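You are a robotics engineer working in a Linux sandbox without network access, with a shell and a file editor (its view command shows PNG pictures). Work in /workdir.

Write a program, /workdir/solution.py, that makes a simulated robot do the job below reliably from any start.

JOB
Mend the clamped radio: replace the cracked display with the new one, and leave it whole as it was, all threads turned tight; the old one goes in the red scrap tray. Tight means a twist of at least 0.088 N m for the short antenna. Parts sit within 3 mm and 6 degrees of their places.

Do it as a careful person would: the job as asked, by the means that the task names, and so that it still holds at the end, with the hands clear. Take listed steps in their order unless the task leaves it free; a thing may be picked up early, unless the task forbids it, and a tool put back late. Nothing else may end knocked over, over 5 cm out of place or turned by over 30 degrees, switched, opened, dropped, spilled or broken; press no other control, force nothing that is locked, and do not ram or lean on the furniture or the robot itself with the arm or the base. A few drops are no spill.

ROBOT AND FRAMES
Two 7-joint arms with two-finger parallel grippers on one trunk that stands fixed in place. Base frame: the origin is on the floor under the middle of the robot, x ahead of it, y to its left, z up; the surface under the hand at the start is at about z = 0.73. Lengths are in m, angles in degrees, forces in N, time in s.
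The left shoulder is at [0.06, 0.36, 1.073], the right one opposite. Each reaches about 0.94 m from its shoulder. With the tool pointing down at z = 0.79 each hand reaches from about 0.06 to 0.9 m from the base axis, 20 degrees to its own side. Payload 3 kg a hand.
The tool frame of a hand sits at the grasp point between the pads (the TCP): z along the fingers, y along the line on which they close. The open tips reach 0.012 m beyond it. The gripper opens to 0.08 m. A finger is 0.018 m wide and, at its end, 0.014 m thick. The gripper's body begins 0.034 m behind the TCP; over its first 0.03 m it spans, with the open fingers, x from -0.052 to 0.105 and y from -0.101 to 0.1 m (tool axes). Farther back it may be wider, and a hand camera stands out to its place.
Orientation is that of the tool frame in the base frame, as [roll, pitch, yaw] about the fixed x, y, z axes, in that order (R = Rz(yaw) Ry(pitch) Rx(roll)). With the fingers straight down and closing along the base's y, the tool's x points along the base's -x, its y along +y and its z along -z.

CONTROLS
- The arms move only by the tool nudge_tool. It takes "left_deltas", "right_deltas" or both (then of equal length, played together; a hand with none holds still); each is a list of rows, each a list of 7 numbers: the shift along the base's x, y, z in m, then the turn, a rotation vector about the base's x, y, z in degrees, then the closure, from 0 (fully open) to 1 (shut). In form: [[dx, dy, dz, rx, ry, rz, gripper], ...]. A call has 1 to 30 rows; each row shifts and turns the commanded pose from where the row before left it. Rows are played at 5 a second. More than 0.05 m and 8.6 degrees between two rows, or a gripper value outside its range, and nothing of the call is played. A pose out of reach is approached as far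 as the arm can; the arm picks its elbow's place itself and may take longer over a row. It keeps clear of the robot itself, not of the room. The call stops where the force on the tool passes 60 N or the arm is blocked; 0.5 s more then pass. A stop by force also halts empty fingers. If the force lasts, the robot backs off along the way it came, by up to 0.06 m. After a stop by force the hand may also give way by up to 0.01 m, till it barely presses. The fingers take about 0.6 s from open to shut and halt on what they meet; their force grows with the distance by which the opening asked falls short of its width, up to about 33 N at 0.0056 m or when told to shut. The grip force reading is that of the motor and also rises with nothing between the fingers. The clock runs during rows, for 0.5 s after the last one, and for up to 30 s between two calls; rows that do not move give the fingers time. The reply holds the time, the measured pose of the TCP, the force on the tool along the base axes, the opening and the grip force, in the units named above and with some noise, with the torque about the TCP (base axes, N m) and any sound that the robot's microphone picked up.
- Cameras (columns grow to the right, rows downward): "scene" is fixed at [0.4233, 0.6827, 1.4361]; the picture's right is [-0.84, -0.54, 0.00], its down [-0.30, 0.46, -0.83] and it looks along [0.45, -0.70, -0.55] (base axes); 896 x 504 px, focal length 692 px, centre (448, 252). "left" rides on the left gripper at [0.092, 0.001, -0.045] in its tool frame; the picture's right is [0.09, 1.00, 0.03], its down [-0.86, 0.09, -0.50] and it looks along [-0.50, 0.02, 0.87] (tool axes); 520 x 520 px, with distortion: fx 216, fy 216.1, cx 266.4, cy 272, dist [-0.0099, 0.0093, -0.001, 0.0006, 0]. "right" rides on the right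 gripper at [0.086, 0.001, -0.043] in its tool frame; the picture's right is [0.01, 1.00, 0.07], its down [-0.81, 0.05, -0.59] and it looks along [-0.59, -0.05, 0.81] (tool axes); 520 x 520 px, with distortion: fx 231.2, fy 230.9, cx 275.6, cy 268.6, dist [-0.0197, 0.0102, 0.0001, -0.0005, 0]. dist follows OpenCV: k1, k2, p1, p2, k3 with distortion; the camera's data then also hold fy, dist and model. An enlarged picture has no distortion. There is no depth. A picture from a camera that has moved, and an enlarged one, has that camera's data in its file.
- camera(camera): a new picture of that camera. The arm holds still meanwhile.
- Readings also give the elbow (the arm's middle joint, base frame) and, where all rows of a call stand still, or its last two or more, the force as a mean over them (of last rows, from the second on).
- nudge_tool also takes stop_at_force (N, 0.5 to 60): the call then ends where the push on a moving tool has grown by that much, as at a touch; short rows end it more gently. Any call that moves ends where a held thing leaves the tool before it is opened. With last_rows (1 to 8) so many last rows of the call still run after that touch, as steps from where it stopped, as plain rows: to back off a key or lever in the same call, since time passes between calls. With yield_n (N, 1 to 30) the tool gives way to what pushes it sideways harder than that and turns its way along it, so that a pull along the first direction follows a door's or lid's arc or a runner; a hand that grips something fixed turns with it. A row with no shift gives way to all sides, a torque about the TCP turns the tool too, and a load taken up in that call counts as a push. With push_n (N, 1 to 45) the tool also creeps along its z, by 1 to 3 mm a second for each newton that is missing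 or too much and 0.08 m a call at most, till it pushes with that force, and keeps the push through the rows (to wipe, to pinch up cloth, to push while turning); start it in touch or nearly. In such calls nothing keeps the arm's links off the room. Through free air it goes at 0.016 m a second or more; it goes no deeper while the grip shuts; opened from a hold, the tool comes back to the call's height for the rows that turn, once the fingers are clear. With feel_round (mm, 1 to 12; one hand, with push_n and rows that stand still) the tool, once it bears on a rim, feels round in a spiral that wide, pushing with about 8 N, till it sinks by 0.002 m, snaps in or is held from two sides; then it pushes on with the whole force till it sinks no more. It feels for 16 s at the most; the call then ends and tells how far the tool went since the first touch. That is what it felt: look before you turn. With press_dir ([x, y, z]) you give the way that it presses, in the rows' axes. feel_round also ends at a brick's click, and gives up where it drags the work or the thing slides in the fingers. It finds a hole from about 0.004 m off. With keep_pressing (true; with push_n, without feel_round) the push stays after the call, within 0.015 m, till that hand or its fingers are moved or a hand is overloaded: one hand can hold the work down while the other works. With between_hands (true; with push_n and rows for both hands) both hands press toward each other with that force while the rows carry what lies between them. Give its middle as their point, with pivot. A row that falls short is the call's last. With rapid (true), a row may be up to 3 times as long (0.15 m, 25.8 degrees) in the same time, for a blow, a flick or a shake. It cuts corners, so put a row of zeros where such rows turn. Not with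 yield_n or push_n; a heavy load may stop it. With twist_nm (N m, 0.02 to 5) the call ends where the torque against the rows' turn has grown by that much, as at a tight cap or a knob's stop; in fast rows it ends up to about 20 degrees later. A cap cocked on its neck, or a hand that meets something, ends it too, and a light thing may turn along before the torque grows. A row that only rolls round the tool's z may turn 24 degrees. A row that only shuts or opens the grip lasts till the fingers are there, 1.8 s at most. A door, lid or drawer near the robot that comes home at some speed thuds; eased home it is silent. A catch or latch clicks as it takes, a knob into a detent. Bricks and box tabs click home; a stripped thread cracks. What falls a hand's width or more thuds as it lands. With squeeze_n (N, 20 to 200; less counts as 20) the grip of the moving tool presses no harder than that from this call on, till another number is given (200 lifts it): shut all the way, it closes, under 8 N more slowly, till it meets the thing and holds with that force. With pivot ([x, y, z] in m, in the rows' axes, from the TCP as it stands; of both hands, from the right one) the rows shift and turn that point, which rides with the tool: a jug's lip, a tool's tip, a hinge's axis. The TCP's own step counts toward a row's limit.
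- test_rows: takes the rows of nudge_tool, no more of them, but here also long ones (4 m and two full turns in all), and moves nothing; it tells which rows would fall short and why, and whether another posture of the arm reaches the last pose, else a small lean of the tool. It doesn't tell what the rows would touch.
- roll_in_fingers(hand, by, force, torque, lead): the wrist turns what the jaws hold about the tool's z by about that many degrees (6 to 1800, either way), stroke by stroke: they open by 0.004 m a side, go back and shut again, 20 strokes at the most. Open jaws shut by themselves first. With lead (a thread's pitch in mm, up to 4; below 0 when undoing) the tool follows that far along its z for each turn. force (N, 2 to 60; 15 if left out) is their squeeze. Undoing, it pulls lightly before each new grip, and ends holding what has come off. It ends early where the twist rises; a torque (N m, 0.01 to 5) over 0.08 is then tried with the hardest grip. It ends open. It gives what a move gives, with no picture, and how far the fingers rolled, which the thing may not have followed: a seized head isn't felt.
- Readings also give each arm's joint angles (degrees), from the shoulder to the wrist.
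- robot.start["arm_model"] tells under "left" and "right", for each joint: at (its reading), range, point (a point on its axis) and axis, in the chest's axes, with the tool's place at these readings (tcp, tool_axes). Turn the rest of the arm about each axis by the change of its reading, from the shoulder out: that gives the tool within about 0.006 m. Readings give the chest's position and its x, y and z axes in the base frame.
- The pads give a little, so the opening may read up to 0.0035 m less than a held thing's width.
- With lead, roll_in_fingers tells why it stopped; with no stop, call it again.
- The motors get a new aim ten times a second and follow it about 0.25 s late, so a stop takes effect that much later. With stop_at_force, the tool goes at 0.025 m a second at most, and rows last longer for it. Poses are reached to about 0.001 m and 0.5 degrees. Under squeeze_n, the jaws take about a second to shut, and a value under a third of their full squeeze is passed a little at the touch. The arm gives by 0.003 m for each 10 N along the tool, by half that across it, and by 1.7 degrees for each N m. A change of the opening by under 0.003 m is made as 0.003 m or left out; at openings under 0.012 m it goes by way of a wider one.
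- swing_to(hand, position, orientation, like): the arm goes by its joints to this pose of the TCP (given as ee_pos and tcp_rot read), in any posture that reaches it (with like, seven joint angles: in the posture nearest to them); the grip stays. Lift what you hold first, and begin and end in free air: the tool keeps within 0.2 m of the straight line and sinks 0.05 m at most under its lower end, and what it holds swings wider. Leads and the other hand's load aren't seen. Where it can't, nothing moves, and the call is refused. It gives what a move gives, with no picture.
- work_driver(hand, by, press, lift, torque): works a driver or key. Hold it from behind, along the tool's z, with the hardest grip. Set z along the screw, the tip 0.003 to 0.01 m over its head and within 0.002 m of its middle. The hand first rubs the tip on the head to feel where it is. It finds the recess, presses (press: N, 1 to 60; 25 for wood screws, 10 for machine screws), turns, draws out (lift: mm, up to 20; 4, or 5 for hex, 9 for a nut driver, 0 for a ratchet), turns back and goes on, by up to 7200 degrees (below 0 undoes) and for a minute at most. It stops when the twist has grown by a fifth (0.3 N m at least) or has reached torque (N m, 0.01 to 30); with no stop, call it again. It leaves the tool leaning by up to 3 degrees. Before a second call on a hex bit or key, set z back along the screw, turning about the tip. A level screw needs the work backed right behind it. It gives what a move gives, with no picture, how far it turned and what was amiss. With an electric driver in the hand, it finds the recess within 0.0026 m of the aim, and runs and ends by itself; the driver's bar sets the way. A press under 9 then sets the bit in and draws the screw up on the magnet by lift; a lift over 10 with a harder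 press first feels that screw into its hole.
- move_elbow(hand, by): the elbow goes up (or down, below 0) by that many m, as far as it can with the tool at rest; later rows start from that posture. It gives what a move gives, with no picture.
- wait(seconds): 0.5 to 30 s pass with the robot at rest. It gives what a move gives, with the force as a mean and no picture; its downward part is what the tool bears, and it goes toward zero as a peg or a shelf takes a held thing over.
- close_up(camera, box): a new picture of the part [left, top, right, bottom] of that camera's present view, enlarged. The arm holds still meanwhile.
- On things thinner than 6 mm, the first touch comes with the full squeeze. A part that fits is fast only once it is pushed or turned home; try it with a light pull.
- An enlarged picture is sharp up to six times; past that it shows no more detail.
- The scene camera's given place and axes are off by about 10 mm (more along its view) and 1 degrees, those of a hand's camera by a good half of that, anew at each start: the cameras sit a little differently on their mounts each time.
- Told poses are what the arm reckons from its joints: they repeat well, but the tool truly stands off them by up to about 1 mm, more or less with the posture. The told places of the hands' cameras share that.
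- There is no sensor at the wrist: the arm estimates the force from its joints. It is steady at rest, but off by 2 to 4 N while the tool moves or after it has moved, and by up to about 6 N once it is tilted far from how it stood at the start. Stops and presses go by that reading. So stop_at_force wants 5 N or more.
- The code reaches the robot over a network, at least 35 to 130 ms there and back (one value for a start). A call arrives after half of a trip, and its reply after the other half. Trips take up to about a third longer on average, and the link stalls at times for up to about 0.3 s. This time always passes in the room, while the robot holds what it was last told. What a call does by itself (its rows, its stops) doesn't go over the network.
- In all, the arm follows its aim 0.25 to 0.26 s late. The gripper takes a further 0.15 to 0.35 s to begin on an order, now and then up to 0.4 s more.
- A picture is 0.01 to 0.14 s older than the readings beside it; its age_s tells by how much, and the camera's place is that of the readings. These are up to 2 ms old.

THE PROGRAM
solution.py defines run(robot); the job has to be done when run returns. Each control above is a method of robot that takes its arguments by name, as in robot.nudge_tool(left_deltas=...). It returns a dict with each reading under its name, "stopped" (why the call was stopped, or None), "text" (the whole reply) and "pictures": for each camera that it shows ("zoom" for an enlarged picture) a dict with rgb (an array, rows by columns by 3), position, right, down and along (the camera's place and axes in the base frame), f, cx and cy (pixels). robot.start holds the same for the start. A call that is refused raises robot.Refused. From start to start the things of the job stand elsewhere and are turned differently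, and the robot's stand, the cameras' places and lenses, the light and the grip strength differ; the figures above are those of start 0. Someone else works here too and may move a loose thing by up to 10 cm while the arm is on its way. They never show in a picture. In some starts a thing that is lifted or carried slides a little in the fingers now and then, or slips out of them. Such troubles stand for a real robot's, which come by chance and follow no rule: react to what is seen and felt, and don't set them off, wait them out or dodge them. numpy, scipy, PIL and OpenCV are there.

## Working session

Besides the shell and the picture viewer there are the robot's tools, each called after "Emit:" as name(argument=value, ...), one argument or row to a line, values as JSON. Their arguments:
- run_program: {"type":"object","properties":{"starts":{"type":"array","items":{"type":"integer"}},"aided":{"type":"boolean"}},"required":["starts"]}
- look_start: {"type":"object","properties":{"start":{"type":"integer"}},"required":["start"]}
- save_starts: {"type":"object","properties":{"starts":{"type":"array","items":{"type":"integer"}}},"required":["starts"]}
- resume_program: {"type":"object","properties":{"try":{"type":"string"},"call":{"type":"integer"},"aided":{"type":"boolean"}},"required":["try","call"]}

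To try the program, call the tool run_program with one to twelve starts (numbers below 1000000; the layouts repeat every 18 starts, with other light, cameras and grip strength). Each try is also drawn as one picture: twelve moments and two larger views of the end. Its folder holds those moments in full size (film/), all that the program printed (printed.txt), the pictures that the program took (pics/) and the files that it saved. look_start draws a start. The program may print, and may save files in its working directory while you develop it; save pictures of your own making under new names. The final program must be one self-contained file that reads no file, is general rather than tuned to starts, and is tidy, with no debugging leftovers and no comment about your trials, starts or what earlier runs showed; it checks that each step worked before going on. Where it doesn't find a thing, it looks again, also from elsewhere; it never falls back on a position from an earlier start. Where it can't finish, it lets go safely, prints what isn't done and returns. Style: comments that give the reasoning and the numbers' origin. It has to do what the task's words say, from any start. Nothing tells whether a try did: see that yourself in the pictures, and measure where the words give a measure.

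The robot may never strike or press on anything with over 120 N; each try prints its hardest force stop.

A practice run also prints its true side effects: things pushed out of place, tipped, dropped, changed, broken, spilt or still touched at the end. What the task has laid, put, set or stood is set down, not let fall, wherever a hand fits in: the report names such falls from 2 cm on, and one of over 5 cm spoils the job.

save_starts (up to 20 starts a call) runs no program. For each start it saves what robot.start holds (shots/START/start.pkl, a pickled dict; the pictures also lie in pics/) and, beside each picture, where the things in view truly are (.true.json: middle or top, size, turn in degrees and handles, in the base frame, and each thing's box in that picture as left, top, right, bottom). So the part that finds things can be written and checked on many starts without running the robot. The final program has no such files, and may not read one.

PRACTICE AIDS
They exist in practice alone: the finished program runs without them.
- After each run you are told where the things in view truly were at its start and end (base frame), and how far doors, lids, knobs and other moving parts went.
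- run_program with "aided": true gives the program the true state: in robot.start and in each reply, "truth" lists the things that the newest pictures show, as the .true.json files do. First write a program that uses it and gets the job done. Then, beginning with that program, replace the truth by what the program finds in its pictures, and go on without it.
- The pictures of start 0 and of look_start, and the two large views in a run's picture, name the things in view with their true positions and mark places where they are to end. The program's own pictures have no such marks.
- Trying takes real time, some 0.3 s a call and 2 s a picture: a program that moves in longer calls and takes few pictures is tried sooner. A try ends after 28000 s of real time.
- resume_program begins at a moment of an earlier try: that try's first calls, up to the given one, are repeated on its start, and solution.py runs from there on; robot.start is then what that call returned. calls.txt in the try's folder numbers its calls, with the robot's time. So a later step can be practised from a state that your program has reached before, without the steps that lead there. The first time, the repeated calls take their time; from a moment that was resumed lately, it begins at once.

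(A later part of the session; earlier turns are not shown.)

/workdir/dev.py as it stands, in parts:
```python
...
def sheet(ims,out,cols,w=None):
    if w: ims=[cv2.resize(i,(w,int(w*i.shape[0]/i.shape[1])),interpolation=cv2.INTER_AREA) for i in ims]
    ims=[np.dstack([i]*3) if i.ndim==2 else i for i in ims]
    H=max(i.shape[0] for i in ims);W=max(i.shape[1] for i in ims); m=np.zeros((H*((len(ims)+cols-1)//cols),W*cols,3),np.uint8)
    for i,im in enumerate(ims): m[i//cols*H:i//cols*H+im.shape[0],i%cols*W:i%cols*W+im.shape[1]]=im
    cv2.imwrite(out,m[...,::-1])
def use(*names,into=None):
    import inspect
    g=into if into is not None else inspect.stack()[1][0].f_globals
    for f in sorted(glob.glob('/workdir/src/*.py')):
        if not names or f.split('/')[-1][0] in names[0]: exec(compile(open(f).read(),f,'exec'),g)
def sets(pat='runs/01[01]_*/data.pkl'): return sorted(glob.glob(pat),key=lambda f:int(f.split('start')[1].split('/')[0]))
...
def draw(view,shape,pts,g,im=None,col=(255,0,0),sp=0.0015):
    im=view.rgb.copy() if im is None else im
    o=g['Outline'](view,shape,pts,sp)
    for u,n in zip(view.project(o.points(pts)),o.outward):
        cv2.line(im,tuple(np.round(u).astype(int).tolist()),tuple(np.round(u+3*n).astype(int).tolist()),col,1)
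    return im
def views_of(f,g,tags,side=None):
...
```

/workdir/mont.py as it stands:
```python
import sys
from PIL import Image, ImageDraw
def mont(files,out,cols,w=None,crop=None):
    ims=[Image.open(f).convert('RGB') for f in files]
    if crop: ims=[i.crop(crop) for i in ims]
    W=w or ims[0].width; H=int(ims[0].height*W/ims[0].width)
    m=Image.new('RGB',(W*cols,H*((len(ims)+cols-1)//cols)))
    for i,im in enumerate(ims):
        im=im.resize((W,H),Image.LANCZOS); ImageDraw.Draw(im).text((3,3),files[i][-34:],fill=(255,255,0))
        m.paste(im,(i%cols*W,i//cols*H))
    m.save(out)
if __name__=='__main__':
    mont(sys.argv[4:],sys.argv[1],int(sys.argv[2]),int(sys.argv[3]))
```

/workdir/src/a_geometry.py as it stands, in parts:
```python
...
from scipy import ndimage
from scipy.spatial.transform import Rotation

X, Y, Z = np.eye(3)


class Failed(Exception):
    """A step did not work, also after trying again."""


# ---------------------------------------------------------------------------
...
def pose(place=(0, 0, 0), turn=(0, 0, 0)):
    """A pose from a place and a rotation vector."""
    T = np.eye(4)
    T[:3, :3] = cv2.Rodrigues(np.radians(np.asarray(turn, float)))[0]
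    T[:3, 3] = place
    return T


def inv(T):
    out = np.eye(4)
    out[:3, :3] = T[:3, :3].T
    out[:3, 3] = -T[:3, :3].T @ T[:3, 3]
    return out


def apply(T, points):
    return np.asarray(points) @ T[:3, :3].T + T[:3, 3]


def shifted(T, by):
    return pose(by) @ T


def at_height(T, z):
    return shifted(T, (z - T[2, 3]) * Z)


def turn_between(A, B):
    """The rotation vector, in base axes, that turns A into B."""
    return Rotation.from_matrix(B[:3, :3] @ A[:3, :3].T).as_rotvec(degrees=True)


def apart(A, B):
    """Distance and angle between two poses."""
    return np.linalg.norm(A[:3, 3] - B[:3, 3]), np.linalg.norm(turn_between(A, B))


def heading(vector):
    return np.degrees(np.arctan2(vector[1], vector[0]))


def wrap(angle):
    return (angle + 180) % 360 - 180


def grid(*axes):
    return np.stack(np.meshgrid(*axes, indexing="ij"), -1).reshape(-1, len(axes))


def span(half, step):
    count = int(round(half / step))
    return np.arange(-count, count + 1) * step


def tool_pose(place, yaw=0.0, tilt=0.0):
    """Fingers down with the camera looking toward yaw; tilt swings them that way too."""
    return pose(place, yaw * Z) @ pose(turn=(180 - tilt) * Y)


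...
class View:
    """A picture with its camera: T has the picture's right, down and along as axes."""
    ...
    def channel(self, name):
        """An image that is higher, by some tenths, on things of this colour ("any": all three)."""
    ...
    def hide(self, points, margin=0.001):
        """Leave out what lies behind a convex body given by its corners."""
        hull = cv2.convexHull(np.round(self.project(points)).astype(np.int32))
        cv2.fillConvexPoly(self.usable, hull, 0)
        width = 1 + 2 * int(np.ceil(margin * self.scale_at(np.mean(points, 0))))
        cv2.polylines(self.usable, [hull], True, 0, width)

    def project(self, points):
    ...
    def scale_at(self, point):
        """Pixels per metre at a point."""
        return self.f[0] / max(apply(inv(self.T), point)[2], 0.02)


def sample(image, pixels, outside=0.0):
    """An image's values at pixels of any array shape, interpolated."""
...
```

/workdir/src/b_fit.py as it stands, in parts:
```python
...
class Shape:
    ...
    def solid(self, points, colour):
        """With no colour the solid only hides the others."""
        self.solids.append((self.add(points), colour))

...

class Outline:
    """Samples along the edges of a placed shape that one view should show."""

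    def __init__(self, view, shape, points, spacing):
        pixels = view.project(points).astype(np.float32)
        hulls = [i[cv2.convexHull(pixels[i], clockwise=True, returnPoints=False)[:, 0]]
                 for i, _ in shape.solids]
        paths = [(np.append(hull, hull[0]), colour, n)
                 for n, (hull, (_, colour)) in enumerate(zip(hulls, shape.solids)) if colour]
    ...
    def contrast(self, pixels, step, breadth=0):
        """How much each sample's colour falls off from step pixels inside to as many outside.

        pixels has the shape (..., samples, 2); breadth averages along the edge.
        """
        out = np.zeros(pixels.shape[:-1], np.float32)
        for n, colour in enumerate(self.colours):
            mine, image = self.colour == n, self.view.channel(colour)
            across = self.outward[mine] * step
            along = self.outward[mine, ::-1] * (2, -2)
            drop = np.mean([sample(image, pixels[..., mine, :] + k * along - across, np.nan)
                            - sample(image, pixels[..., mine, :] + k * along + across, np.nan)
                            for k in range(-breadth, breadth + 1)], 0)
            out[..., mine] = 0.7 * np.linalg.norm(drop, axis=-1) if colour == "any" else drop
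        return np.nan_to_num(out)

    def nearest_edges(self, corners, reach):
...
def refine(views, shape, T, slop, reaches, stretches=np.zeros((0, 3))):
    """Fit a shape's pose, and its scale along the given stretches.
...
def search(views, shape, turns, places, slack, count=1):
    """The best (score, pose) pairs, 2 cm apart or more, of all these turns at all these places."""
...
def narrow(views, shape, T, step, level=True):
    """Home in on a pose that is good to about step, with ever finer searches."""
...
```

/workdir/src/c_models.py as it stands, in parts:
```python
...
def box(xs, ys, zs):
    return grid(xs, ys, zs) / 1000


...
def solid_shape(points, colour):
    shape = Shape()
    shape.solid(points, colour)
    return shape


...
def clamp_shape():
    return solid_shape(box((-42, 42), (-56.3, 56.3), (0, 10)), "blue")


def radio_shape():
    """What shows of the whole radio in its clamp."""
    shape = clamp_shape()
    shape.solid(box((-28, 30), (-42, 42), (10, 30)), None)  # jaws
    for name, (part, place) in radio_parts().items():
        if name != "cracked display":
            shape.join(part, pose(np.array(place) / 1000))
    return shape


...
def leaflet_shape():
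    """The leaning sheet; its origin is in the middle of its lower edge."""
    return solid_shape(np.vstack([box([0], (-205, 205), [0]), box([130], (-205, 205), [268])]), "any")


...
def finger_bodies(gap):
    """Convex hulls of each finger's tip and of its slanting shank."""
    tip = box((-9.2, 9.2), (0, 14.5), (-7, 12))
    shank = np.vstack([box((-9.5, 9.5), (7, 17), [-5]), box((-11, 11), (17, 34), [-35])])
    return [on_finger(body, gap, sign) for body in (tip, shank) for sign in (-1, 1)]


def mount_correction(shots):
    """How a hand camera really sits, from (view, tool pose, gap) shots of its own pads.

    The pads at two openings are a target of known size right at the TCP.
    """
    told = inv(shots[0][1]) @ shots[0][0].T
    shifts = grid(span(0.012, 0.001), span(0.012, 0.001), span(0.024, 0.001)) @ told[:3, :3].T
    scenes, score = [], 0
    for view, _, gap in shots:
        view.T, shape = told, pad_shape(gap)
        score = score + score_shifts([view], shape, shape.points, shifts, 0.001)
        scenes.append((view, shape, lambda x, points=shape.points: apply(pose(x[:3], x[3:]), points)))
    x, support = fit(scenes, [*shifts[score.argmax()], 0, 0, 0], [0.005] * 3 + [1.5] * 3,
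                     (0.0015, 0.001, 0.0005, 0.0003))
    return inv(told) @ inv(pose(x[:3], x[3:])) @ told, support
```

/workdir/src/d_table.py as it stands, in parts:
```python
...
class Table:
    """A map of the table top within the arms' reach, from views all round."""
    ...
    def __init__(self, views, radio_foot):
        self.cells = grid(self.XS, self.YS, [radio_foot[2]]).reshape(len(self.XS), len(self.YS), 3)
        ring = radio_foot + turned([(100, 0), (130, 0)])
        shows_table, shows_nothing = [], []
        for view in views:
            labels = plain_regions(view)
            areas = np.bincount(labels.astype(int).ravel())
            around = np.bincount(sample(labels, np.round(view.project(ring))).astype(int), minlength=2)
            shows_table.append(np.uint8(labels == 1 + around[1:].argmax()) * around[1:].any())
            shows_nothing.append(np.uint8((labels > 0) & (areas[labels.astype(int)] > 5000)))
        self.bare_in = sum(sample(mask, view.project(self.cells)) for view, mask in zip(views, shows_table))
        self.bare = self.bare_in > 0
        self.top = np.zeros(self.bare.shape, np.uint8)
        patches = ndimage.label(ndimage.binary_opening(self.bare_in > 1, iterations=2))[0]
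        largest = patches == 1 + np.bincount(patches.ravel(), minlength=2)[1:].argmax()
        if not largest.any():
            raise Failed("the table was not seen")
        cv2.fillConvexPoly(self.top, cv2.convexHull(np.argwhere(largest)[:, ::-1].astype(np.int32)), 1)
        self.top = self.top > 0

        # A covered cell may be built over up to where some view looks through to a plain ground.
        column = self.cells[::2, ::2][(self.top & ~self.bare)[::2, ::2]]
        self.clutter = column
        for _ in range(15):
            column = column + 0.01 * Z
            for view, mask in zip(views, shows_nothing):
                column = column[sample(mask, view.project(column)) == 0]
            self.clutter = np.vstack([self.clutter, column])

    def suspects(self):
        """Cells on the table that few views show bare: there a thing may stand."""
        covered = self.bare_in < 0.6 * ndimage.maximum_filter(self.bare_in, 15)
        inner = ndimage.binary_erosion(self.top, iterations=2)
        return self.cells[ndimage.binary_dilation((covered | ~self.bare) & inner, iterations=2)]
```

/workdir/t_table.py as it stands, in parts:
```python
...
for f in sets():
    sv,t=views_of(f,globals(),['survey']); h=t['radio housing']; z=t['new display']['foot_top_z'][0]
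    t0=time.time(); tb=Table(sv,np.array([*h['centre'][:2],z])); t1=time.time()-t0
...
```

View /workdir/pics/a.png

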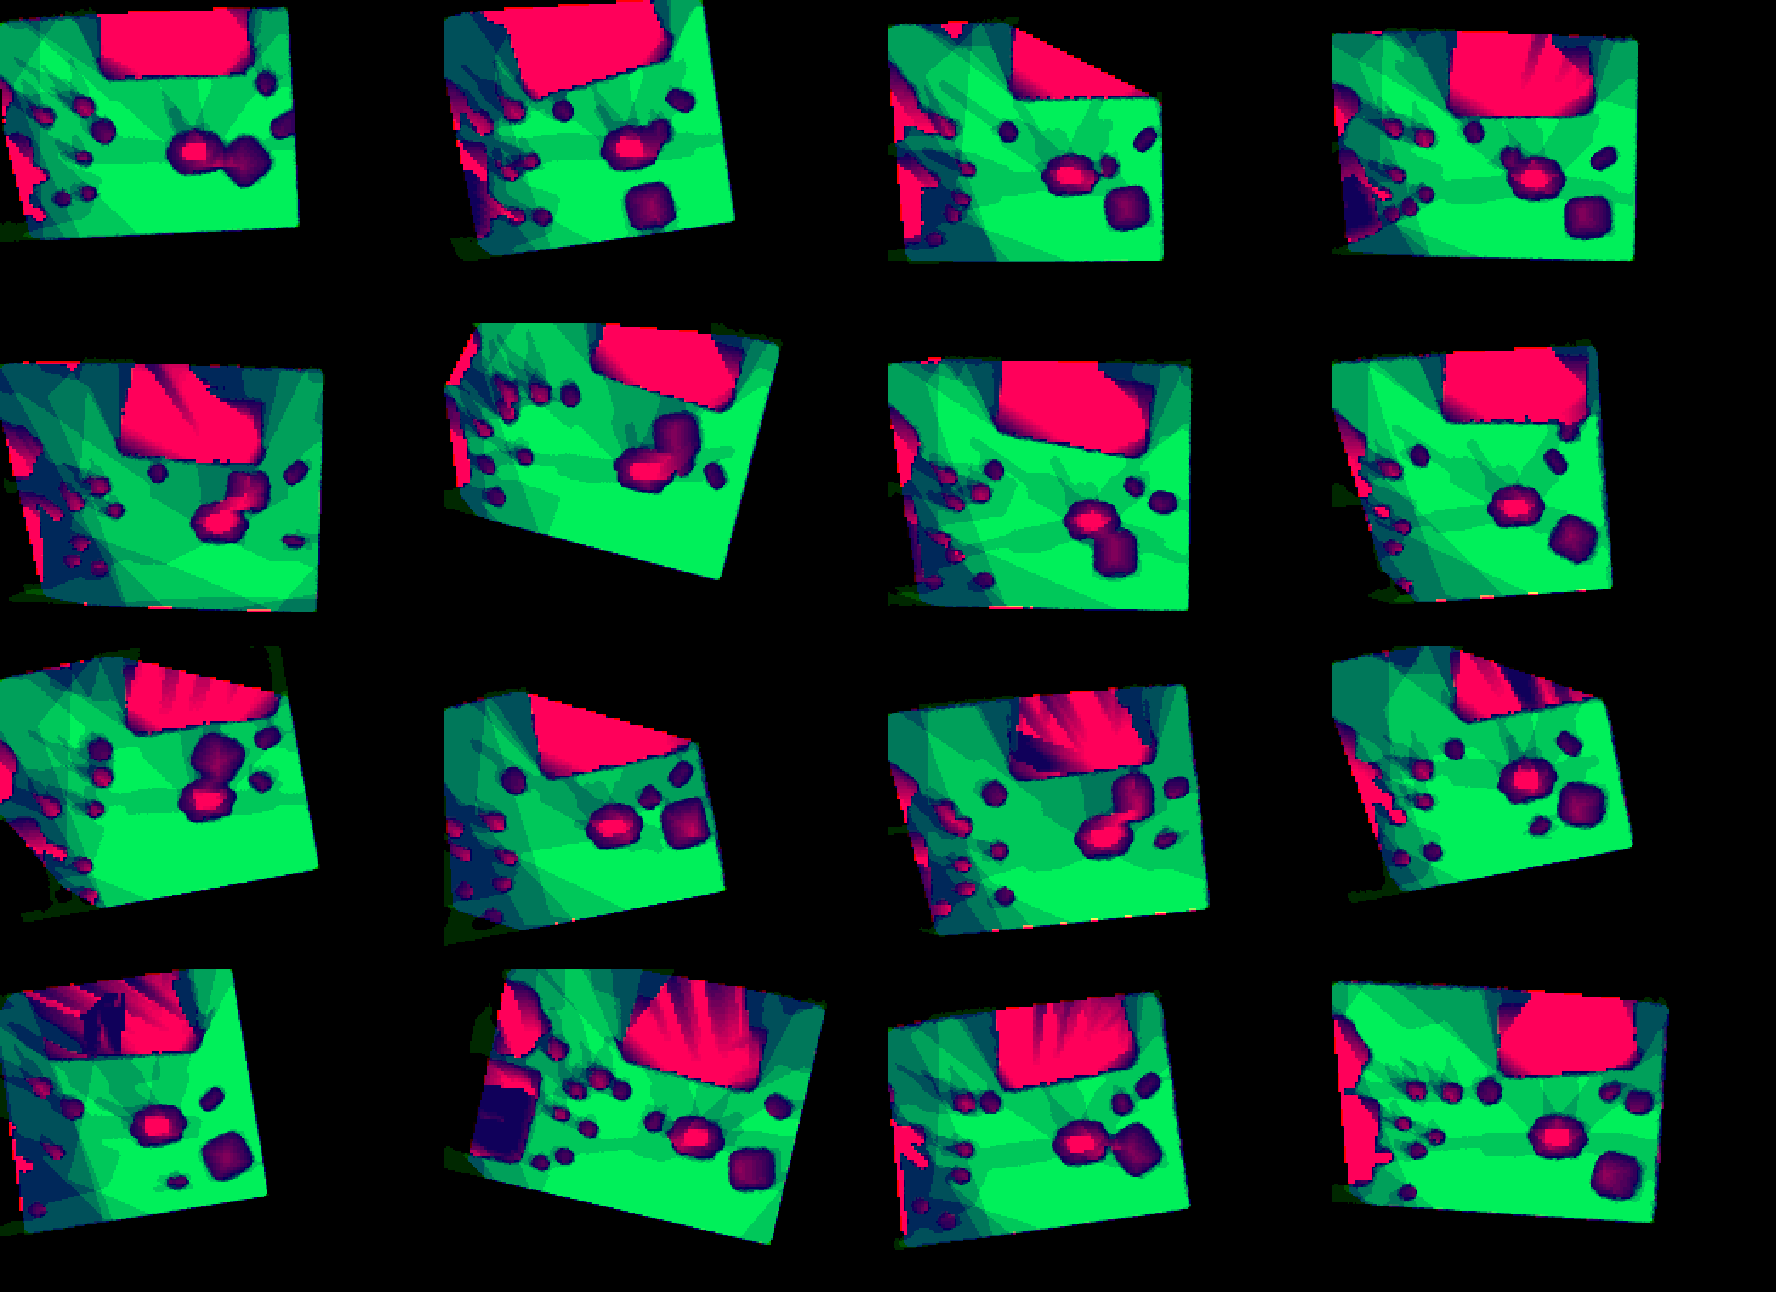

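```bash
cd /workdir && python - <<'E'
s=open('src/b_fit.py').read()
old=s[s.index('        out = np.zeros(pixels.shape[:-1], np.float32)'):s.index('        return np.nan_to_num(out)')]
new='''        out = np.zeros(pixels.shape[:-1], np.float32)
        for n, colour in enumerate(self.colours):
            mine, image = self.colour == n, self.view.channel(colour)
            across, along = self.outward[mine], self.outward[mine, ::-1] * (1, -1)
            at = np.array([pixels[..., mine, :] + 2 * k * along for k in range(-breadth, breadth + 1)])
            drop = fall_off(image, at, step * across).mean(0)
            if colour == "any":  # clutter changes as much along the edge as across it
                stray = fall_off(image, at, step * along).mean(0)
                drop = np.linalg.norm(drop, axis=-1) - np.linalg.norm(stray, axis=-1)
            out[..., mine] = drop
'''
s=s.replace(old,new).replace('class Outline:','''def fall_off(image, pixels, step):
    return sample(image, pixels - step, np.nan) - sample(image, pixels + step, np.nan)


class Outline:''')
open('src/b_fit.py','w').write(s)
E
cat > t_leaf.py <<'E'
from dev import *; use('abcd'); import time
ims=[]
for f in sets():
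    sv,t=views_of(f,globals(),['survey']); sv=sv[:1]+sv[2:]; h=t['radio housing']; z=t['new display']['foot_top_z'][0]
    tb=Table(sv,np.array([*h['centre'][:2],z])); sh=leaflet_shape(); t0=time.time()
    P=tb.cells[::3,::3][tb.top[::3,::3]]
    c=search(sv,sh,[pose(turn=(h['yaw']+90+a)*Z) for a in span(30,6)],P,0.012,2)
    T=narrow(sv,sh,c[0][1],0.015); q,T,s=refine(sv,sh,T,[.01,.01,0,0,0,5],(.02,.01,.005,.004),0.1*np.eye(3)); l=t['leaflet']
    print(f[9:-9],[round(float(x[0]),2) for x in c],round(q,2),np.round(s*sh.size,3),l['size'],apply(inv(T),l['centre']),round(heading(T[:,0])-90-l['yaw'],1),round(time.time()-t0,1))
    ims.append(draw(sv[0],sh,apply(T,sh.points*s),globals(),sp=0.006)[150:,150:])
sheet(ims,'pics/a.png',6,290)
E
python t_leaf.py
```

```text
start0 [0.46, 0.44] 0.71 [0.156 0.42  0.263] [0.429, 0.203, 0.266] [0.1011 0.0057 0.133 ] 0.4 2.2
start1 [0.35, 0.33] 0.51 [0.137 0.425 0.273] [0.43, 0.2, 0.276] [0.094  0.0036 0.138 ] 1.9 2.2
start2 [0.52, 0.44] 0.78 [0.153 0.428 0.258] [0.425, 0.203, 0.257] [0.0967 0.0001 0.128 ] 0.5 1.7
start3 [0.45, 0.35] 0.72 [0.139 0.409 0.257] [0.407, 0.183, 0.257] [ 0.0886 -0.0014  0.128 ] 0.6 2.2
start4 [0.42, 0.42] 0.68 [0.138 0.407 0.254] [0.405, 0.182, 0.255] [0.0882 0.0011 0.127 ] 0.2 2.3
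start5 [0.68, 0.6] 0.74 [0.131 0.412 0.268] [0.411, 0.18, 0.266] [ 0.0853 -0.0002  0.133 ] 0.2 2.5
start6 [0.43, 0.38] 0.59 [0.139 0.422 0.255] [0.433, 0.202, 0.282] [0.0991 0.0048 0.141 ] 0.7 2.4
start8 [0.48, 0.38] 0.72 [0.137 0.415 0.251] [0.414, 0.183, 0.251] [ 0.0877 -0.0007  0.125 ] 0.5 2.1
start9 [0.52, 0.41] 0.51 [0.142 0.419 0.269] [0.422, 0.189, 0.275] [0.0867 0.0021 0.138 ] -1.2 2.6
start10 [0.4, 0.33] 0.57 [0.131 0.428 0.252] [0.429, 0.187, 0.28] [0.0889 0.0017 0.14  ] -1.2 2.2
start11 [0.42, 0.36] 0.54 [0.141 0.407 0.263] [0.407, 0.19, 0.262] [0.0889 0.0003 0.131 ] 0.5 2.6
start12 [0.47, 0.41] 0.65 [0.134 0.423 0.261] [0.42, 0.191, 0.286] [0.0915 0.0006 0.143 ] 0.0 2.3
start14 [0.28, 0.28] 0.58 [0.144 0.397 0.27 ] [0.436, 0.195, 0.276] [0.0925 0.02   0.138 ] -1.0 2.1
start15 [0.49, 0.46] 0.68 [0.134 0.398 0.272] [0.396, 0.178, 0.271] [ 0.0839 -0.0006  0.136 ] 0.5 3.2
start16 [0.4, 0.37] 0.58 [0.146 0.393 0.269] [0.391, 0.206, 0.269] [0.0979 0.0006 0.134 ] 0.3 2.7
start17 [0.54, 0.45] 0.74 [0.149 0.396 0.273] [0.393, 0.195, 0.274] [0.0952 0.0007 0.137 ] 0.6 3.1
```

```bash
cd /workdir
ls runs/009_start25/pics/*zoom.png runs/005_start3/pics/*zoom.png | tr '\n' ' '; python mont.py pics/a.png 5 340 $(ls runs/005_start3/pics/*zoom.png | tail -9) $(ls runs/009_start25/pics/*zoom.png | head -6)
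```

```text
runs/005_start3/pics/033_zoom.png runs/005_start3/pics/038_zoom.png runs/005_start3/pics/051_zoom.png runs/005_start3/pics/064_zoom.png runs/005_start3/pics/079_zoom.png runs/005_start3/pics/094_zoom.png runs/005_start3/pics/107_zoom.png runs/005_start3/pics/121_zoom.png runs/005_start3/pics/135_zoom.png runs/005_start3/pics/144_zoom.png runs/005_start3/pics/150_zoom.png runs/005_start3/pics/172_zoom.png runs/005_start3/pics/174_zoom.png runs/005_start3/pics/185_zoom.png runs/005_start3/pics/194_zoom.png runs/005_start3/pics/195_zoom.png runs/005_start3/pics/201_zoom.png runs/005_start3/pics/208_zoom.png runs/009_start25/pics/117_zoom.png runs/009_start25/pics/119_zoom.png runs/009_start25/pics/131_zoom.png runs/009_start25/pics/132_zoom.png runs/009_start25/pics/187_zoom.png 
```

View /workdir/pics/a.png

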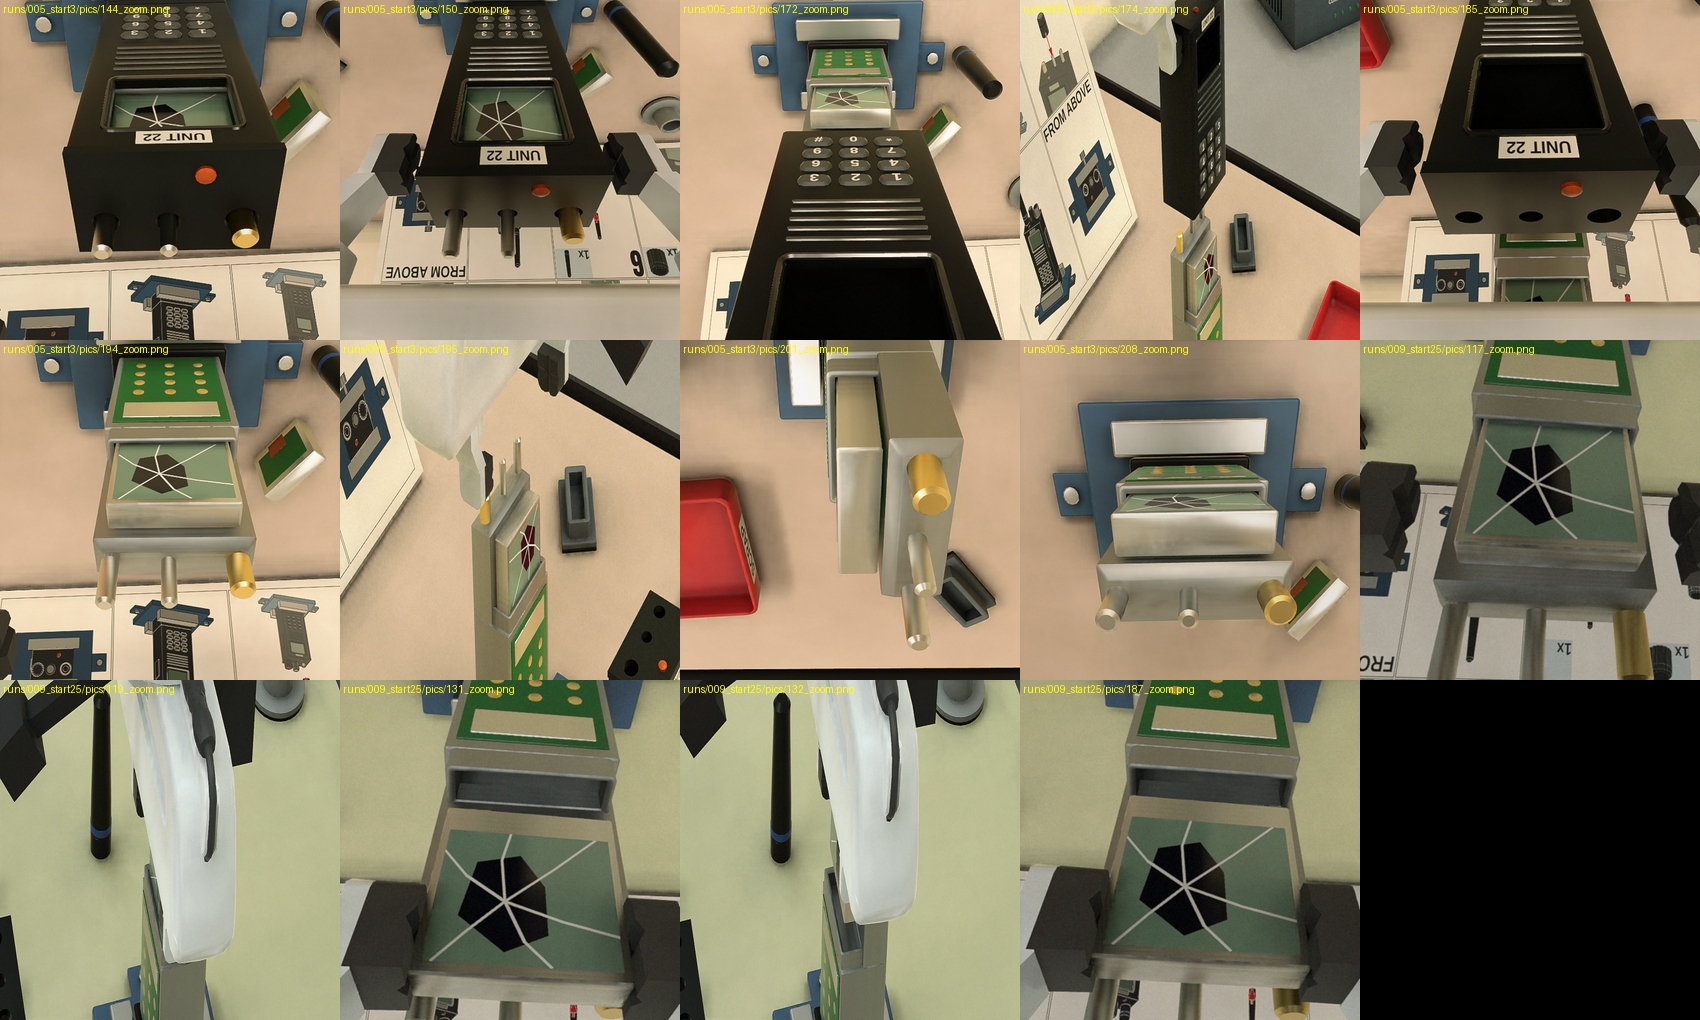

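```bash
cd /workdir && cat > src/e_hand.py <<'E'


# ---------------------------------------------------------------------------
# An arm with its gripper and camera
# ---------------------------------------------------------------------------

class Slipped(Exception):
    """The part is not, or no longer, between the fingers."""


class Hand:
    # The gripper's stated span, split into its bar, the box on its back, the camera
    # and the flange (tool frame, mm).
    BODY = [box((-32, 32), (-101, 101), (-100, -34)), box((-52, 0), (-40, 40), (-100, -34)),
            box((0, 108), (-35, 35), (-120, -32)), box((-70, 60), (-70, 70), (-160, -100))]

    def __init__(self, robot, side):
        self.robot, self.side = robot, side
        model = robot.start["arm_model"][side]
        self.shoulder = np.add(robot.start["chest position"], model["point"][0])
        self.mid_roll = np.mean(model["range"][6])
        self.rest = tool_pose(self.shoulder * (0, 1.15, 0) + (0.36, 0, HIGH), tilt=20)
        self.closure = 0.0
        self.load = None  # the part held
        self.hold = None  # its pose in the tool frame
        self.mount = None  # correction of the camera's told pose
        self.eye = None  # the camera's true pose in the tool frame
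        self.lens = None  # a whole view, for its lens data
        self.read(robot.start)

    def read(self, reply):
        own = {k[len(self.side) + 1:]: v for k, v in reply.items() if k.startswith(self.side)}
        if "ee_pos" in own:
            turn = Rotation.from_euler("xyz", own["tcp_rot"], degrees=True).as_rotvec(degrees=True)
            self.T, self.gap = pose(own["ee_pos"], turn), own["finger_gap"]
            self.force = np.array(own.get("mean force", own["wrist_force"]))
        CLOCK[0] = reply.get("time_s", CLOCK[0])  # DEV
        if reply.get("heard") or (reply.get("stopped") and "as was asked" not in reply["stopped"]): log("!!", reply.get("heard"), str(reply.get("stopped"))[:90], self.T[:3, 3])  # DEV
        # Nothing that is handled here is thinner than 9 mm.
        if self.load and (self.gap < 0.005 or "left the tool" in (reply.get("stopped") or "")):
            self.load = None
            raise Slipped
        return reply

    # -- Moving

    def coordinates(self, T):
        """Place, lean from straight down, and the yaw on the branch that the last joint allows."""
        axis = np.cross(-Z, T[:3, 2])
        lean = axis / (np.linalg.norm(axis) + 1e-12) * np.degrees(np.arccos(min(1, -T[2, 2])))
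        middle = heading(T[:3, 3] - self.shoulder) + self.mid_roll
        roll = wrap(heading(-(pose(turn=-lean) @ T)[:3, 0]) - middle)
        return np.array([*T[:3, 3], *lean[:2], middle + roll, roll])

    def way(self, poses, step, degrees):
        """Poses through the given ones, at most step and degrees apart."""
        out = [poses[0]]
        for A, B in zip(poses, poses[1:]):
            a, b = self.coordinates(A), self.coordinates(B)
            d = b - a
            count = max(np.linalg.norm(d[:3]) / step, (np.linalg.norm(d[3:5]) + abs(d[5])) / degrees)
            out += [pose(c[:3], (*c[3:5], 0)) @ tool_pose((0, 0, 0), c[5])
                    for c in np.linspace(a, b, int(count) + 2)[1:]]
        return out

    def rows(self, poses, step=0.04, degrees=8):
        way = self.way([self.T, *poses], step, degrees)
        return [[*(B - A)[:3, 3], *turn_between(A, B)] for A, B in zip(way, way[1:])]

    def deltas(self, rows):
        return {self.side + "_deltas": [[*map(float, row), float(self.closure)] for row in rows]}

    def play(self, rows, **options):
        """Play any number of rows; tells whether they were stopped."""
        return any(self.read(self.robot.nudge_tool(**self.deltas(rows[n:n + 30]), **options))["stopped"]
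                   for n in range(0, len(rows), 30))

    def move(self, *poses):
        if self.play(self.rows(poses) + [np.zeros(6)]):
            raise Failed(f"the {self.side} hand was stopped on its way")

    def align(self, T):
        """A move ends up to 1 mm off, but the reading is good to 0.1 mm: correct by it."""
        for _ in range(4):
            distance, angle = apart(self.T, T)
            if distance < 0.00025 and angle < 0.2:
                break
            self.move(T)

    def shift(self, by, step=0.02, **options):
        """Go straight on from the commanded pose; tells whether the hand was stopped."""
        count = int(np.linalg.norm(by) / step) + 1
        return self.play([[*(by / count), 0, 0, 0]] * count, **options)

    def lower(self, z, force=6, step=0.002):
        """Go down to z, or until something bears the hand; tells whether something does.

        The force estimate wanders in motion, so only a second stop at one height counts.
        """
        last = np.inf
        for _ in range(8):
            if not self.shift((z - self.T[2, 3]) * Z, step, stop_at_force=force):
                return False
            if last - self.T[2, 3] < 0.001:
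                break
            last = self.T[2, 3]
        return True

    # -- Gripping

    def open(self, gap):
        self.load, self.closure = None, max(0, 1 - gap / 0.08)
        if abs(self.gap - min(gap, 0.08)) > 0.003:
            self.play(np.zeros((2, 6)))

    def close(self, part, width):
        """Grip a part, which has to measure about width between the fingers."""
        self.closure = 1.0
        self.play(np.zeros((3, 6)), squeeze_n=part.squeeze)
        log("close", part.name, self.gap, round(width, 4), self.force)  # DEV
        if not width - 0.004 < self.gap < width + 0.003:
            raise Slipped
        self.load, self.hold = part, inv(self.T) @ part.T

    # -- Where it can go

    def wrist(self, T):
        """The last two wrist joints' places, by the arm model's link lengths."""
        last = T[:3, 3] - 0.207 * T[:3, 2]
        back = self.shoulder - last
        back += Z * np.sqrt(max(0, 0.72 ** 2 - back @ back))  # a bent elbow points up
        back -= T[:3, 2] * (back @ T[:3, 2])
        return last, last + 0.088 * back / np.linalg.norm(back)

    def stretch(self, T):
        """1 with the arm straight: upper arm and forearm measure 0.72 m."""
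        return np.linalg.norm(self.wrist(T)[1] - self.shoulder) / 0.72

    def may_reach(self, T):
        return 0.3 < self.stretch(T) < 0.99 and abs(self.coordinates(T)[6]) < 158

    def reaches(self, poses):
        reply = self.robot.test_rows(**self.deltas(self.rows(poses, 0.5, 90)))
        if "every row is in reach" not in reply["text"]: log("short:", reply["text"][:150])  # DEV
        return "every row is in reach" in reply["text"]

    def room(self, T, gap, cloud, load=()):
        """The distance from the hand at T, with a load's points, to the nearest of a cloud."""
        local = apply(inv(T), cloud[np.linalg.norm(cloud - T[:3, 3], axis=1) < 0.2])
        distances = [np.linalg.norm(cloud - joint, axis=1).min() - 0.085 for joint in self.wrist(T)]
        for body in [*self.BODY, *finger_bodies(gap), *load]:
            outside = local - np.clip(local, body.min(0), body.max(0))
            distances.append(np.linalg.norm(outside, axis=1).min(initial=1))
        return min(distances)

    def lowest(self, T):
        """The height of the hand's lowest point, fingers aside."""
        return min(apply(T, np.vstack(self.BODY))[:, 2].min(), *(p[2] - 0.085 for p in self.wrist(T)))

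    # -- Seeing

    def calibrate(self):
        """Find out how the camera sits; the black pads need a light ground behind them."""
        for tilt in (20, 40, 0):
            self.move(tool_pose(self.rest[:3, 3], tilt=tilt))
            self.mount = np.eye(4)
            self.lens = self.look()
            self.eye = inv(self.T) @ self.lens.T
            shots = []
            for gap, groups in ((0.016, [slice(0, 2)]), (0.08, [slice(0, 1), slice(1, 2)])):
                self.open(gap)
                for tips in groups:
                    points = apply(self.T, np.vstack(finger_bodies(gap)[tips]))
                    shots.append((View(self.enlarged(points, 0.015)), self.gap))
            mount, support = mount_correction(self.eye, shots)
            log("mount", self.side, mount[:3, 3] * 1000, round(support, 2))  # DEV
            if support > 0.6:
                self.mount, self.eye = mount, self.eye @ mount
                return
        raise Failed(f"the {self.side} camera does not see its fingers")

    def view(self, picture):
        view = View(picture, self.mount)
        for body in finger_bodies(self.gap):
            view.hide(apply(self.T, body))
        return view

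    def look(self):
        return self.view(self.read(self.robot.camera(camera=self.side))["pictures"][self.side])

    def sees(self, point):
        self.lens.T = self.T @ self.eye
        return sample(self.lens.usable, self.lens.project([point]))[0] > 0

    def enlarged(self, points, margin):
        self.lens.T = self.T @ self.eye
        pixels, size = self.lens.project(points), self.lens.size
        half = np.ptp(pixels, axis=0).max() / 2 + margin * self.lens.scale_at(np.mean(points, 0))
        half = np.clip(half, size.min() / 12, size.min() / 2)  # sharp up to six times
        centre = np.clip((pixels.min(0) + pixels.max(0)) / 2, half, size - half)
        frame = [int(v) for v in (*(centre - half), *(centre + half))]
        return self.read(self.robot.close_up(camera=self.side, box=frame))["pictures"]["zoom"]

    def zoom(self, points, margin=0.01):
        return self.view(self.enlarged(points, margin))
E
cat > src/f_bench.py <<'E'


# ---------------------------------------------------------------------------
# The things on the bench
# ---------------------------------------------------------------------------

class Thing:
    """A shape at the pose T, which is None while it is held or lost."""

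    def __init__(self, name, shape, T=None):
        self.name, self.shape, self.T = name, shape, T
        # Points all over its surface, for keeping clear of it.
        patches = []
        for index, _ in shape.solids:
            for a, b, c in shape.points[index][ConvexHull(shape.points[index], qhull_options="QJ").simplices]:
                steps = np.linspace(0, 1, 2 + int(np.ptp([a, b, c], axis=0).max() / 0.01))
                u, v = grid(steps, steps).T
                patches.append((a + np.outer(u, b - a) + np.outer(v, c - a))[u + v < 1.001])
        skin = np.vstack(patches)
        self.skin = skin[np.unique(np.round(skin / 0.005), axis=0, return_index=True)[1]]

    @property
    def points(self):
        return apply(self.T, self.shape.points)

    @property
    def middle(self):
        return apply(self.T, self.shape.middle)

    def resting(self, T, z):
        """T, raised or lowered until the thing rests at the height z."""
        return shifted(T, (z - apply(T, self.shape.points)[:, 2].min()) * Z)

    def turns(self):
        """The ways in which it can rest, centred over the origin."""
        return [pose(turn=yaw * Z) for yaw in range(0, 180, 15)]


class Part(Thing):
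    """A part of the radio: home is its pose there, grip the tool's pose on it for fitting."""

    def __init__(self, name, shape, home, grip, squeeze):
        super().__init__(name, shape, home)
        self.home, self.grip, self.squeeze = home, grip, squeeze
        self.round = abs(shape.size[0] - shape.size[1]) < 0.001

    def turns(self):
        if self.round:
            turns = [pose()] + [pose(turn=yaw * Z) @ pose(turn=90 * Y) for yaw in range(0, 360, 15)]
        else:
            faces = [0 * Y, 90 * Y, -90 * Y, 90 * X, -90 * X, 180 * X]
            turns = [pose(turn=yaw * Z) @ pose(turn=face) for face in faces for yaw in range(0, 360, 24)]
        return [self.resting(shifted(T, -apply(T, self.shape.middle)), 0) for T in turns]

    def on_radio(self):
        return self.T is not None and np.linalg.norm((self.T - self.home)[:3, 3] / (1, 1, 30)) < 0.005

    def width(self, grip):
        return np.ptp(apply(inv(grip), self.shape.points)[:, 1])

    def opening(self, grip):
        return min(0.08, self.width(grip) + 0.016)


def first(pairs):
    """The value of the pair with the highest score."""
    return max(pairs, key=lambda pair: pair[0])


class Bench:
    """Knows where things are, and takes the hands there without touching anything."""

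    # Place, yaw and tilt of the left hand for views of the table from all sides it can reach.
    STATIONS = [((0.45, 0.25), -15, 0), ((0.72, 0.25), -70, 0), ((0.68, 0.02), -20, -15),
                ((0.5, 0), 0, 0), ((0.47, -0.22), 20, 0)]

    def __init__(self, robot):
        self.left, self.right = Hand(robot, "left"), Hand(robot, "right")
        self.things = []
        self.radio = None  # the pose of its frame, on the table
        self.table = None
        self.tours = 0

    @property
    def level(self):
        return self.radio[2, 3]

    def add(self, thing):
        self.things.append(thing)
        return thing

    def known(self, but=None):
        """Points on all the things whose places are known."""
        return np.vstack([apply(t.T, t.skin) for t in self.things if t.T is not None and t is not but])

    def unexplained(self, points, margin):
        return points[cKDTree(self.known()[:, :2]).query(points[:, :2])[0] > margin]

    def obstacles(self, but=None):
        return np.vstack([self.table.clutter, self.known(but)])

    # -- Getting about

    def engage(self, hand):
        """One hand works at a time, while the other rests at its side."""
        other = self.right if hand is self.left else self.left
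        if apart(other.T, other.rest)[0] > 0.02:
            self.travel(other, other.rest)
        if hand.mount is None:
            self.travel(hand, hand.rest)
            hand.calibrate()

    def path(self, hand, A, B, load=()):
        """Up, across and down from A to B, no higher than leaves 2 cm of room."""
        z = min(A[2, 3], B[2, 3]) if self.table else HIGH
        while True:
            across = [at_height(T, max(z, T[2, 3])) for T in (A, B)]
            if z >= HIGH:
                return [*across, B]
            cloud = self.obstacles()
            if all(hand.room(T, gap, cloud, load) > 0.02
                   for T in hand.way(across, 0.025, 12) for gap in (hand.gap,)):
                return [*across, B]
            z += 0.02

    def travel(self, hand, T):
        load = [apply(hand.hold, hand.load.shape.points)] if hand.load else []
        up, across, down = self.path(hand, hand.T, T, load)
        # A move cuts its corners, so they are given twice.
        hand.move(up, up, across, across, down)

    def tour(self):
        """Stop the left hand at each station; each tour sees things from a little elsewhere."""
        self.engage(self.left)
        self.left.open(0.08)
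        aside = 0.02 * (self.tours // 2 % 3) * np.array([-1, 1, 0])
        self.tours += 1
        for place, yaw, tilt in self.STATIONS[::1 if self.tours % 2 else -1]:
            self.travel(self.left, tool_pose(aside + (*place, HIGH), yaw, tilt))
            yield self.left

    def survey(self):
        return [hand.look() for hand in self.tour()]

    # -- Finding things

    def find_radio(self):
        """Find the radio, which faces the robot; returns its scale and the survey's views."""
        shape = radio_shape()
        stretches = 0.04 * np.array([(1, 1, 0), (0, 0, 1)])
        places = grid(np.arange(0.35, 0.95, 0.015), span(0.42, 0.015), TABLE + span(0.1, 0.02))
        for _ in range(3):
            views = self.survey()
            guesses = search(views, shape, [pose(turn=yaw * Z) for yaw in (-30, 0, 30)], places, 0.011, 5)
            support, T, scale = first(
                refine(views, shape, narrow(views, shape, T, 0.02, level=False),
                       (0.005, 0.005, 0.005, 0, 0, 5), (0.005, 0.003, 0.002), stretches)
                for _, T in guesses)
            log("radio", round(support, 2), T[:3, 3], scale)  # DEV
            if support < 0.4:
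                continue
            shape.points *= scale
            top = apply(T, shape.size[2] * Z)
            close = []
            for yaw in heading(T[:3, 0]) + np.array([40, -35, -100]):
                self.left.move(tool_pose(top + 0.045 * Z, yaw) @ pose(0.06 * X))
                close.append(self.left.zoom(apply(T, shape.points), 0))
            support, self.radio, rest = refine(close, shape, T, (0.003, 0.003, 0.003, 0, 0, 2),
                                               (0.003, 0.0015, 0.001), stretches)
            log("radio", round(support, 2), self.radio[:3, 3], round(heading(self.radio[:3, 0]), 1), scale * rest)  # DEV
            if support > 0.35:
                return scale * rest, views
            shape = radio_shape()
        raise Failed("the radio was not found")

    def find_leaflet(self, views):
        shape = leaflet_shape()
        turns = [pose(turn=(heading(self.radio[:3, 0]) + yaw) * Z) for yaw in span(30, 6)]
        (_, T), = search(views, shape, turns, self.table.cells[::3, ::3][self.table.top[::3, ::3]], 0.012)
        support, T, scale = refine(views, shape, narrow(views, shape, T, 0.015), (0.01, 0.01, 0, 0, 0, 5),
                                   (0.02, 0.01, 0.005, 0.004), 0.1 * np.eye(3))
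        log("leaflet", round(support, 2), T[:3, 3], scale)  # DEV
        if support > 0.35:  # else it stays in the table's map, as an unknown thing
            shape.points *= scale
            self.add(Thing("leaflet", shape, T))

    def unhidden(self, view, point, but):
        """The view, less the known things that stand in front of a point."""
        eye = view.T[:3, 3]
        for thing in self.things:
            if thing.T is not None and thing is not but:
                for index, _ in thing.shape.solids:
                    points = thing.points[index]
                    ahead = (points - eye) @ view.T[:3, 2]
                    if ahead.min() > 0.03 and np.linalg.norm((points.mean(0) - eye)[:2]) < np.linalg.norm((point - eye)[:2]):
                        view.hide(points)
        return view

    def identify(self, thing, views, guess):
        """How well, and in which pose, close views show the thing near a guess."""
        if len(views) < 2:
            return 0, guess
        near = (*apply(guess, thing.shape.middle)[:2], self.level) + grid(*[span(0.009, 0.003)] * 2, [0])
        (_, T), = search(views, thing.shape, thing.turns(), near, 0.002)
        _, T, _ = refine(views, thing.shape, narrow(views, thing.shape, T, 0.004),
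                         (0.002, 0.002, 0, 0, 0, 5), (0.002, 0.0015))
        # The views disagree by a millimetre or so, which each is allowed to make up for.
        slop = (0.001, 0.001, 0, 0, 0, 1)
        support = np.mean([refine([view], thing.shape, T, slop, (0.002, 0.001))[0] for view in views])
        log("  candidate", thing.name, round(support, 2), len(views), T[:3, 3], T[:3, 2], round(heading(T[:3, 1]) - 90))  # DEV
        return support, T

    def locate(self, thing, views=None):
        """Search the whole table for a thing, and bring the map of the table up to date."""
        thing.T = None
        for _ in range(3):
            views = views or self.survey()
            self.table = Table(views, self.radio[:3, 3])
            places = self.unexplained(self.table.suspects(), 0.008)
            guesses = [T for _, T in search(views, thing.shape, thing.turns(), places, 0.003, 3)]
            if isinstance(thing, Part):
                support, T = self.inspect(thing, guesses)
            else:
                support, T, _ = first(refine(views, thing.shape, T, (0.005, 0.005, 0, 0, 0, 8),
                                             (0.008, 0.004), 0.06 * np.eye(3)[:2]) for T in guesses)
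            log("locate", thing.name, round(support, 2), T[:3, 3])  # DEV
            if support > 0.45:
                thing.T = T
                # Contact shadows make known things look 2 cm wider in the map.
                self.table.clutter = self.unexplained(self.table.clutter, 0.025)
                return
            views = None
        raise Failed(f"the {thing.name} was not found")

    def inspect(self, part, guesses):
        """Parts are too small for whole views: enlarge each guess from several stations."""
        close = [[] for _ in guesses]
        for hand in self.tour():
            for T, views in zip(guesses, close):
                point = apply(T, part.shape.middle)
                sight = np.linspace(point, (hand.T @ hand.eye)[:3, 3], 50)[3:]
                if hand.sees(point) and cKDTree(self.known()).query(sight)[0].min() > 0.012:
                    views.append(hand.zoom([point], part.shape.size.max() / 2 + 0.025))
        return first(self.identify(part, views, T) for T, views in zip(guesses, close))

    def still_there(self, hand, thing):
        """Look once more from close by, and take the place seen if it is the one expected."""
        view = hand.zoom(thing.points)
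        if hand.load:
            view.hide(apply(hand.T @ hand.hold, hand.load.shape.points))
        small = isinstance(thing, Part)
        spin = 0 if small and thing.round and thing.T[2, 2] ** 2 > 0.5 else 3
        support, T, _ = refine([view], thing.shape, thing.T, (0.002, 0.002, 0, 0, 0, spin),
                               (0.003, 0.0015, 0.001) if small else (0.01, 0.008))
        log("still", thing.name, round(support, 2), (T - thing.T)[:3, 3] * 1000, round(apart(T, thing.T)[1], 1))  # DEV
        if support > 0.45:
            thing.T = T
        return support > 0.45
E
python - <<'E'
s=open('/workdir/src/f_bench.py').read()
s=s[:s.index('    def unhidden(')]+s[s.index('    def identify('):]
s=s.replace('''hand.room(T, gap, cloud, load) > 0.02
                   for T in hand.way(across, 0.025, 12) for gap in (hand.gap,)):''','''hand.room(T, hand.gap, cloud, load) > 0.02 for T in hand.way(across, 0.025, 12)):''')
s=s.replace('''def first(pairs):
    """The value of the pair with the highest score."""
    return max(pairs, key=lambda pair: pair[0])''','''def best(results):
    """Of tuples that begin with a score, the one with the highest."""
    return max(results, key=lambda result: result[0])''').replace('first(','best(')
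open('/workdir/src/f_bench.py','w').write(s)
c=open('/workdir/src/c_models.py').read()
c=c.replace('''def mount_correction(shots):
    """How a hand camera really sits, from (view, tool pose, gap) shots of its own pads.

    The pads at two openings are a target of known size right at the TCP.
    """
    told = inv(shots[0][1]) @ shots[0][0].T
''','''def mount_correction(told, shots):
    """How a camera is off its told pose in the tool, from (view, gap) shots of its own pads.

    The pads at two openings are a target of known size right at the TCP.
    """
''').replace("for view, _, gap in shots","for view, gap in shots")
c=c.replace("box([0], (-205, 205), [0]), box([130], (-205, 205), [268])","box([0], (-208, 208), [0]), box([140], (-208, 208), [268])")
c=c.replace('''    return solid_shape(box((-42, 42), (-56.3, 56.3), (0, 10)), "blue")
''','''    shape = solid_shape(box((-42, 42), (-56.3, 56.3), (0, 10)), "blue")
    shape.solid(box((-28, 30), (-42, 42), (10, 30)), None)  # jaws
    return shape


def chassis_shape():
    """The room that the clamp and the stripped radio take up."""
    shape = clamp_shape()
    shape.solid(box((-12, 12), (-76, 76), (0, 10)), None)  # lugs
    shape.solid(box((30, 58), (-10, 10), (10, 32)), None)  # screw
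    shape.solid(box((-18, 18), (-28, 28), (30, 150)), None)
    shape.solid(box((2, 12), (-25, 25), (150, 166)), None)  # shafts
    return shape
''').replace('''    shape = clamp_shape()
    shape.solid(box((-28, 30), (-42, 42), (10, 30)), None)  # jaws
    for name''','''    shape = clamp_shape()
    for name''')
open('/workdir/src/c_models.py','w').write(c)
a=open('/workdir/src/a_geometry.py').read()
a=a.replace('''from scipy.spatial.transform''','''from scipy.spatial import ConvexHull, cKDTree
from scipy.spatial.transform''').replace('''X, Y, Z = np.eye(3)
''','''X, Y, Z = np.eye(3)
TABLE = 0.72  # the table's rough height; its true one is found with the radio
HIGH = TABLE + 0.4  # the antenna and the leaflet stand under 0.3 m tall
CLOCK = [0]  # DEV
def log(*a): print(f"{CLOCK[0]:6.1f}", *[np.round(x, 4) if isinstance(x, np.ndarray) and abs(x).max() < 1.2 else np.round(x, 1) if isinstance(x, np.ndarray) else x for x in a])  # DEV
np.set_printoptions(suppress=True)  # DEV
''')
open('/workdir/src/a_geometry.py','w').write(a)
d=open('/workdir/src/d_table.py').read()
d=d.replace('''        column = self.cells[::2, ::2][(self.top & ~self.bare)[::2, ::2]]
        self.clutter = column
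''','''        self.inner = ndimage.binary_erosion(self.top, iterations=2)
        column = self.cells[::2, ::2][(self.inner & ~self.bare)[::2, ::2]]
        # The next table may be some 4 cm higher.
        rim = ndimage.binary_dilation(self.top, iterations=6) & ~ndimage.binary_dilation(self.top, iterations=2)
        self.clutter = self.cells[::2, ::2][rim[::2, ::2]] + 0.04 * Z
''').replace('''        inner = ndimage.binary_erosion(self.top, iterations=2)
        return self.cells[ndimage.binary_dilation((covered | ~self.bare) & inner, iterations=2)]''','''        return self.cells[ndimage.binary_dilation((covered | ~self.bare) & self.inner)]''')
open('/workdir/src/d_table.py','w').write(d)
E
```

```text
(no output)
```

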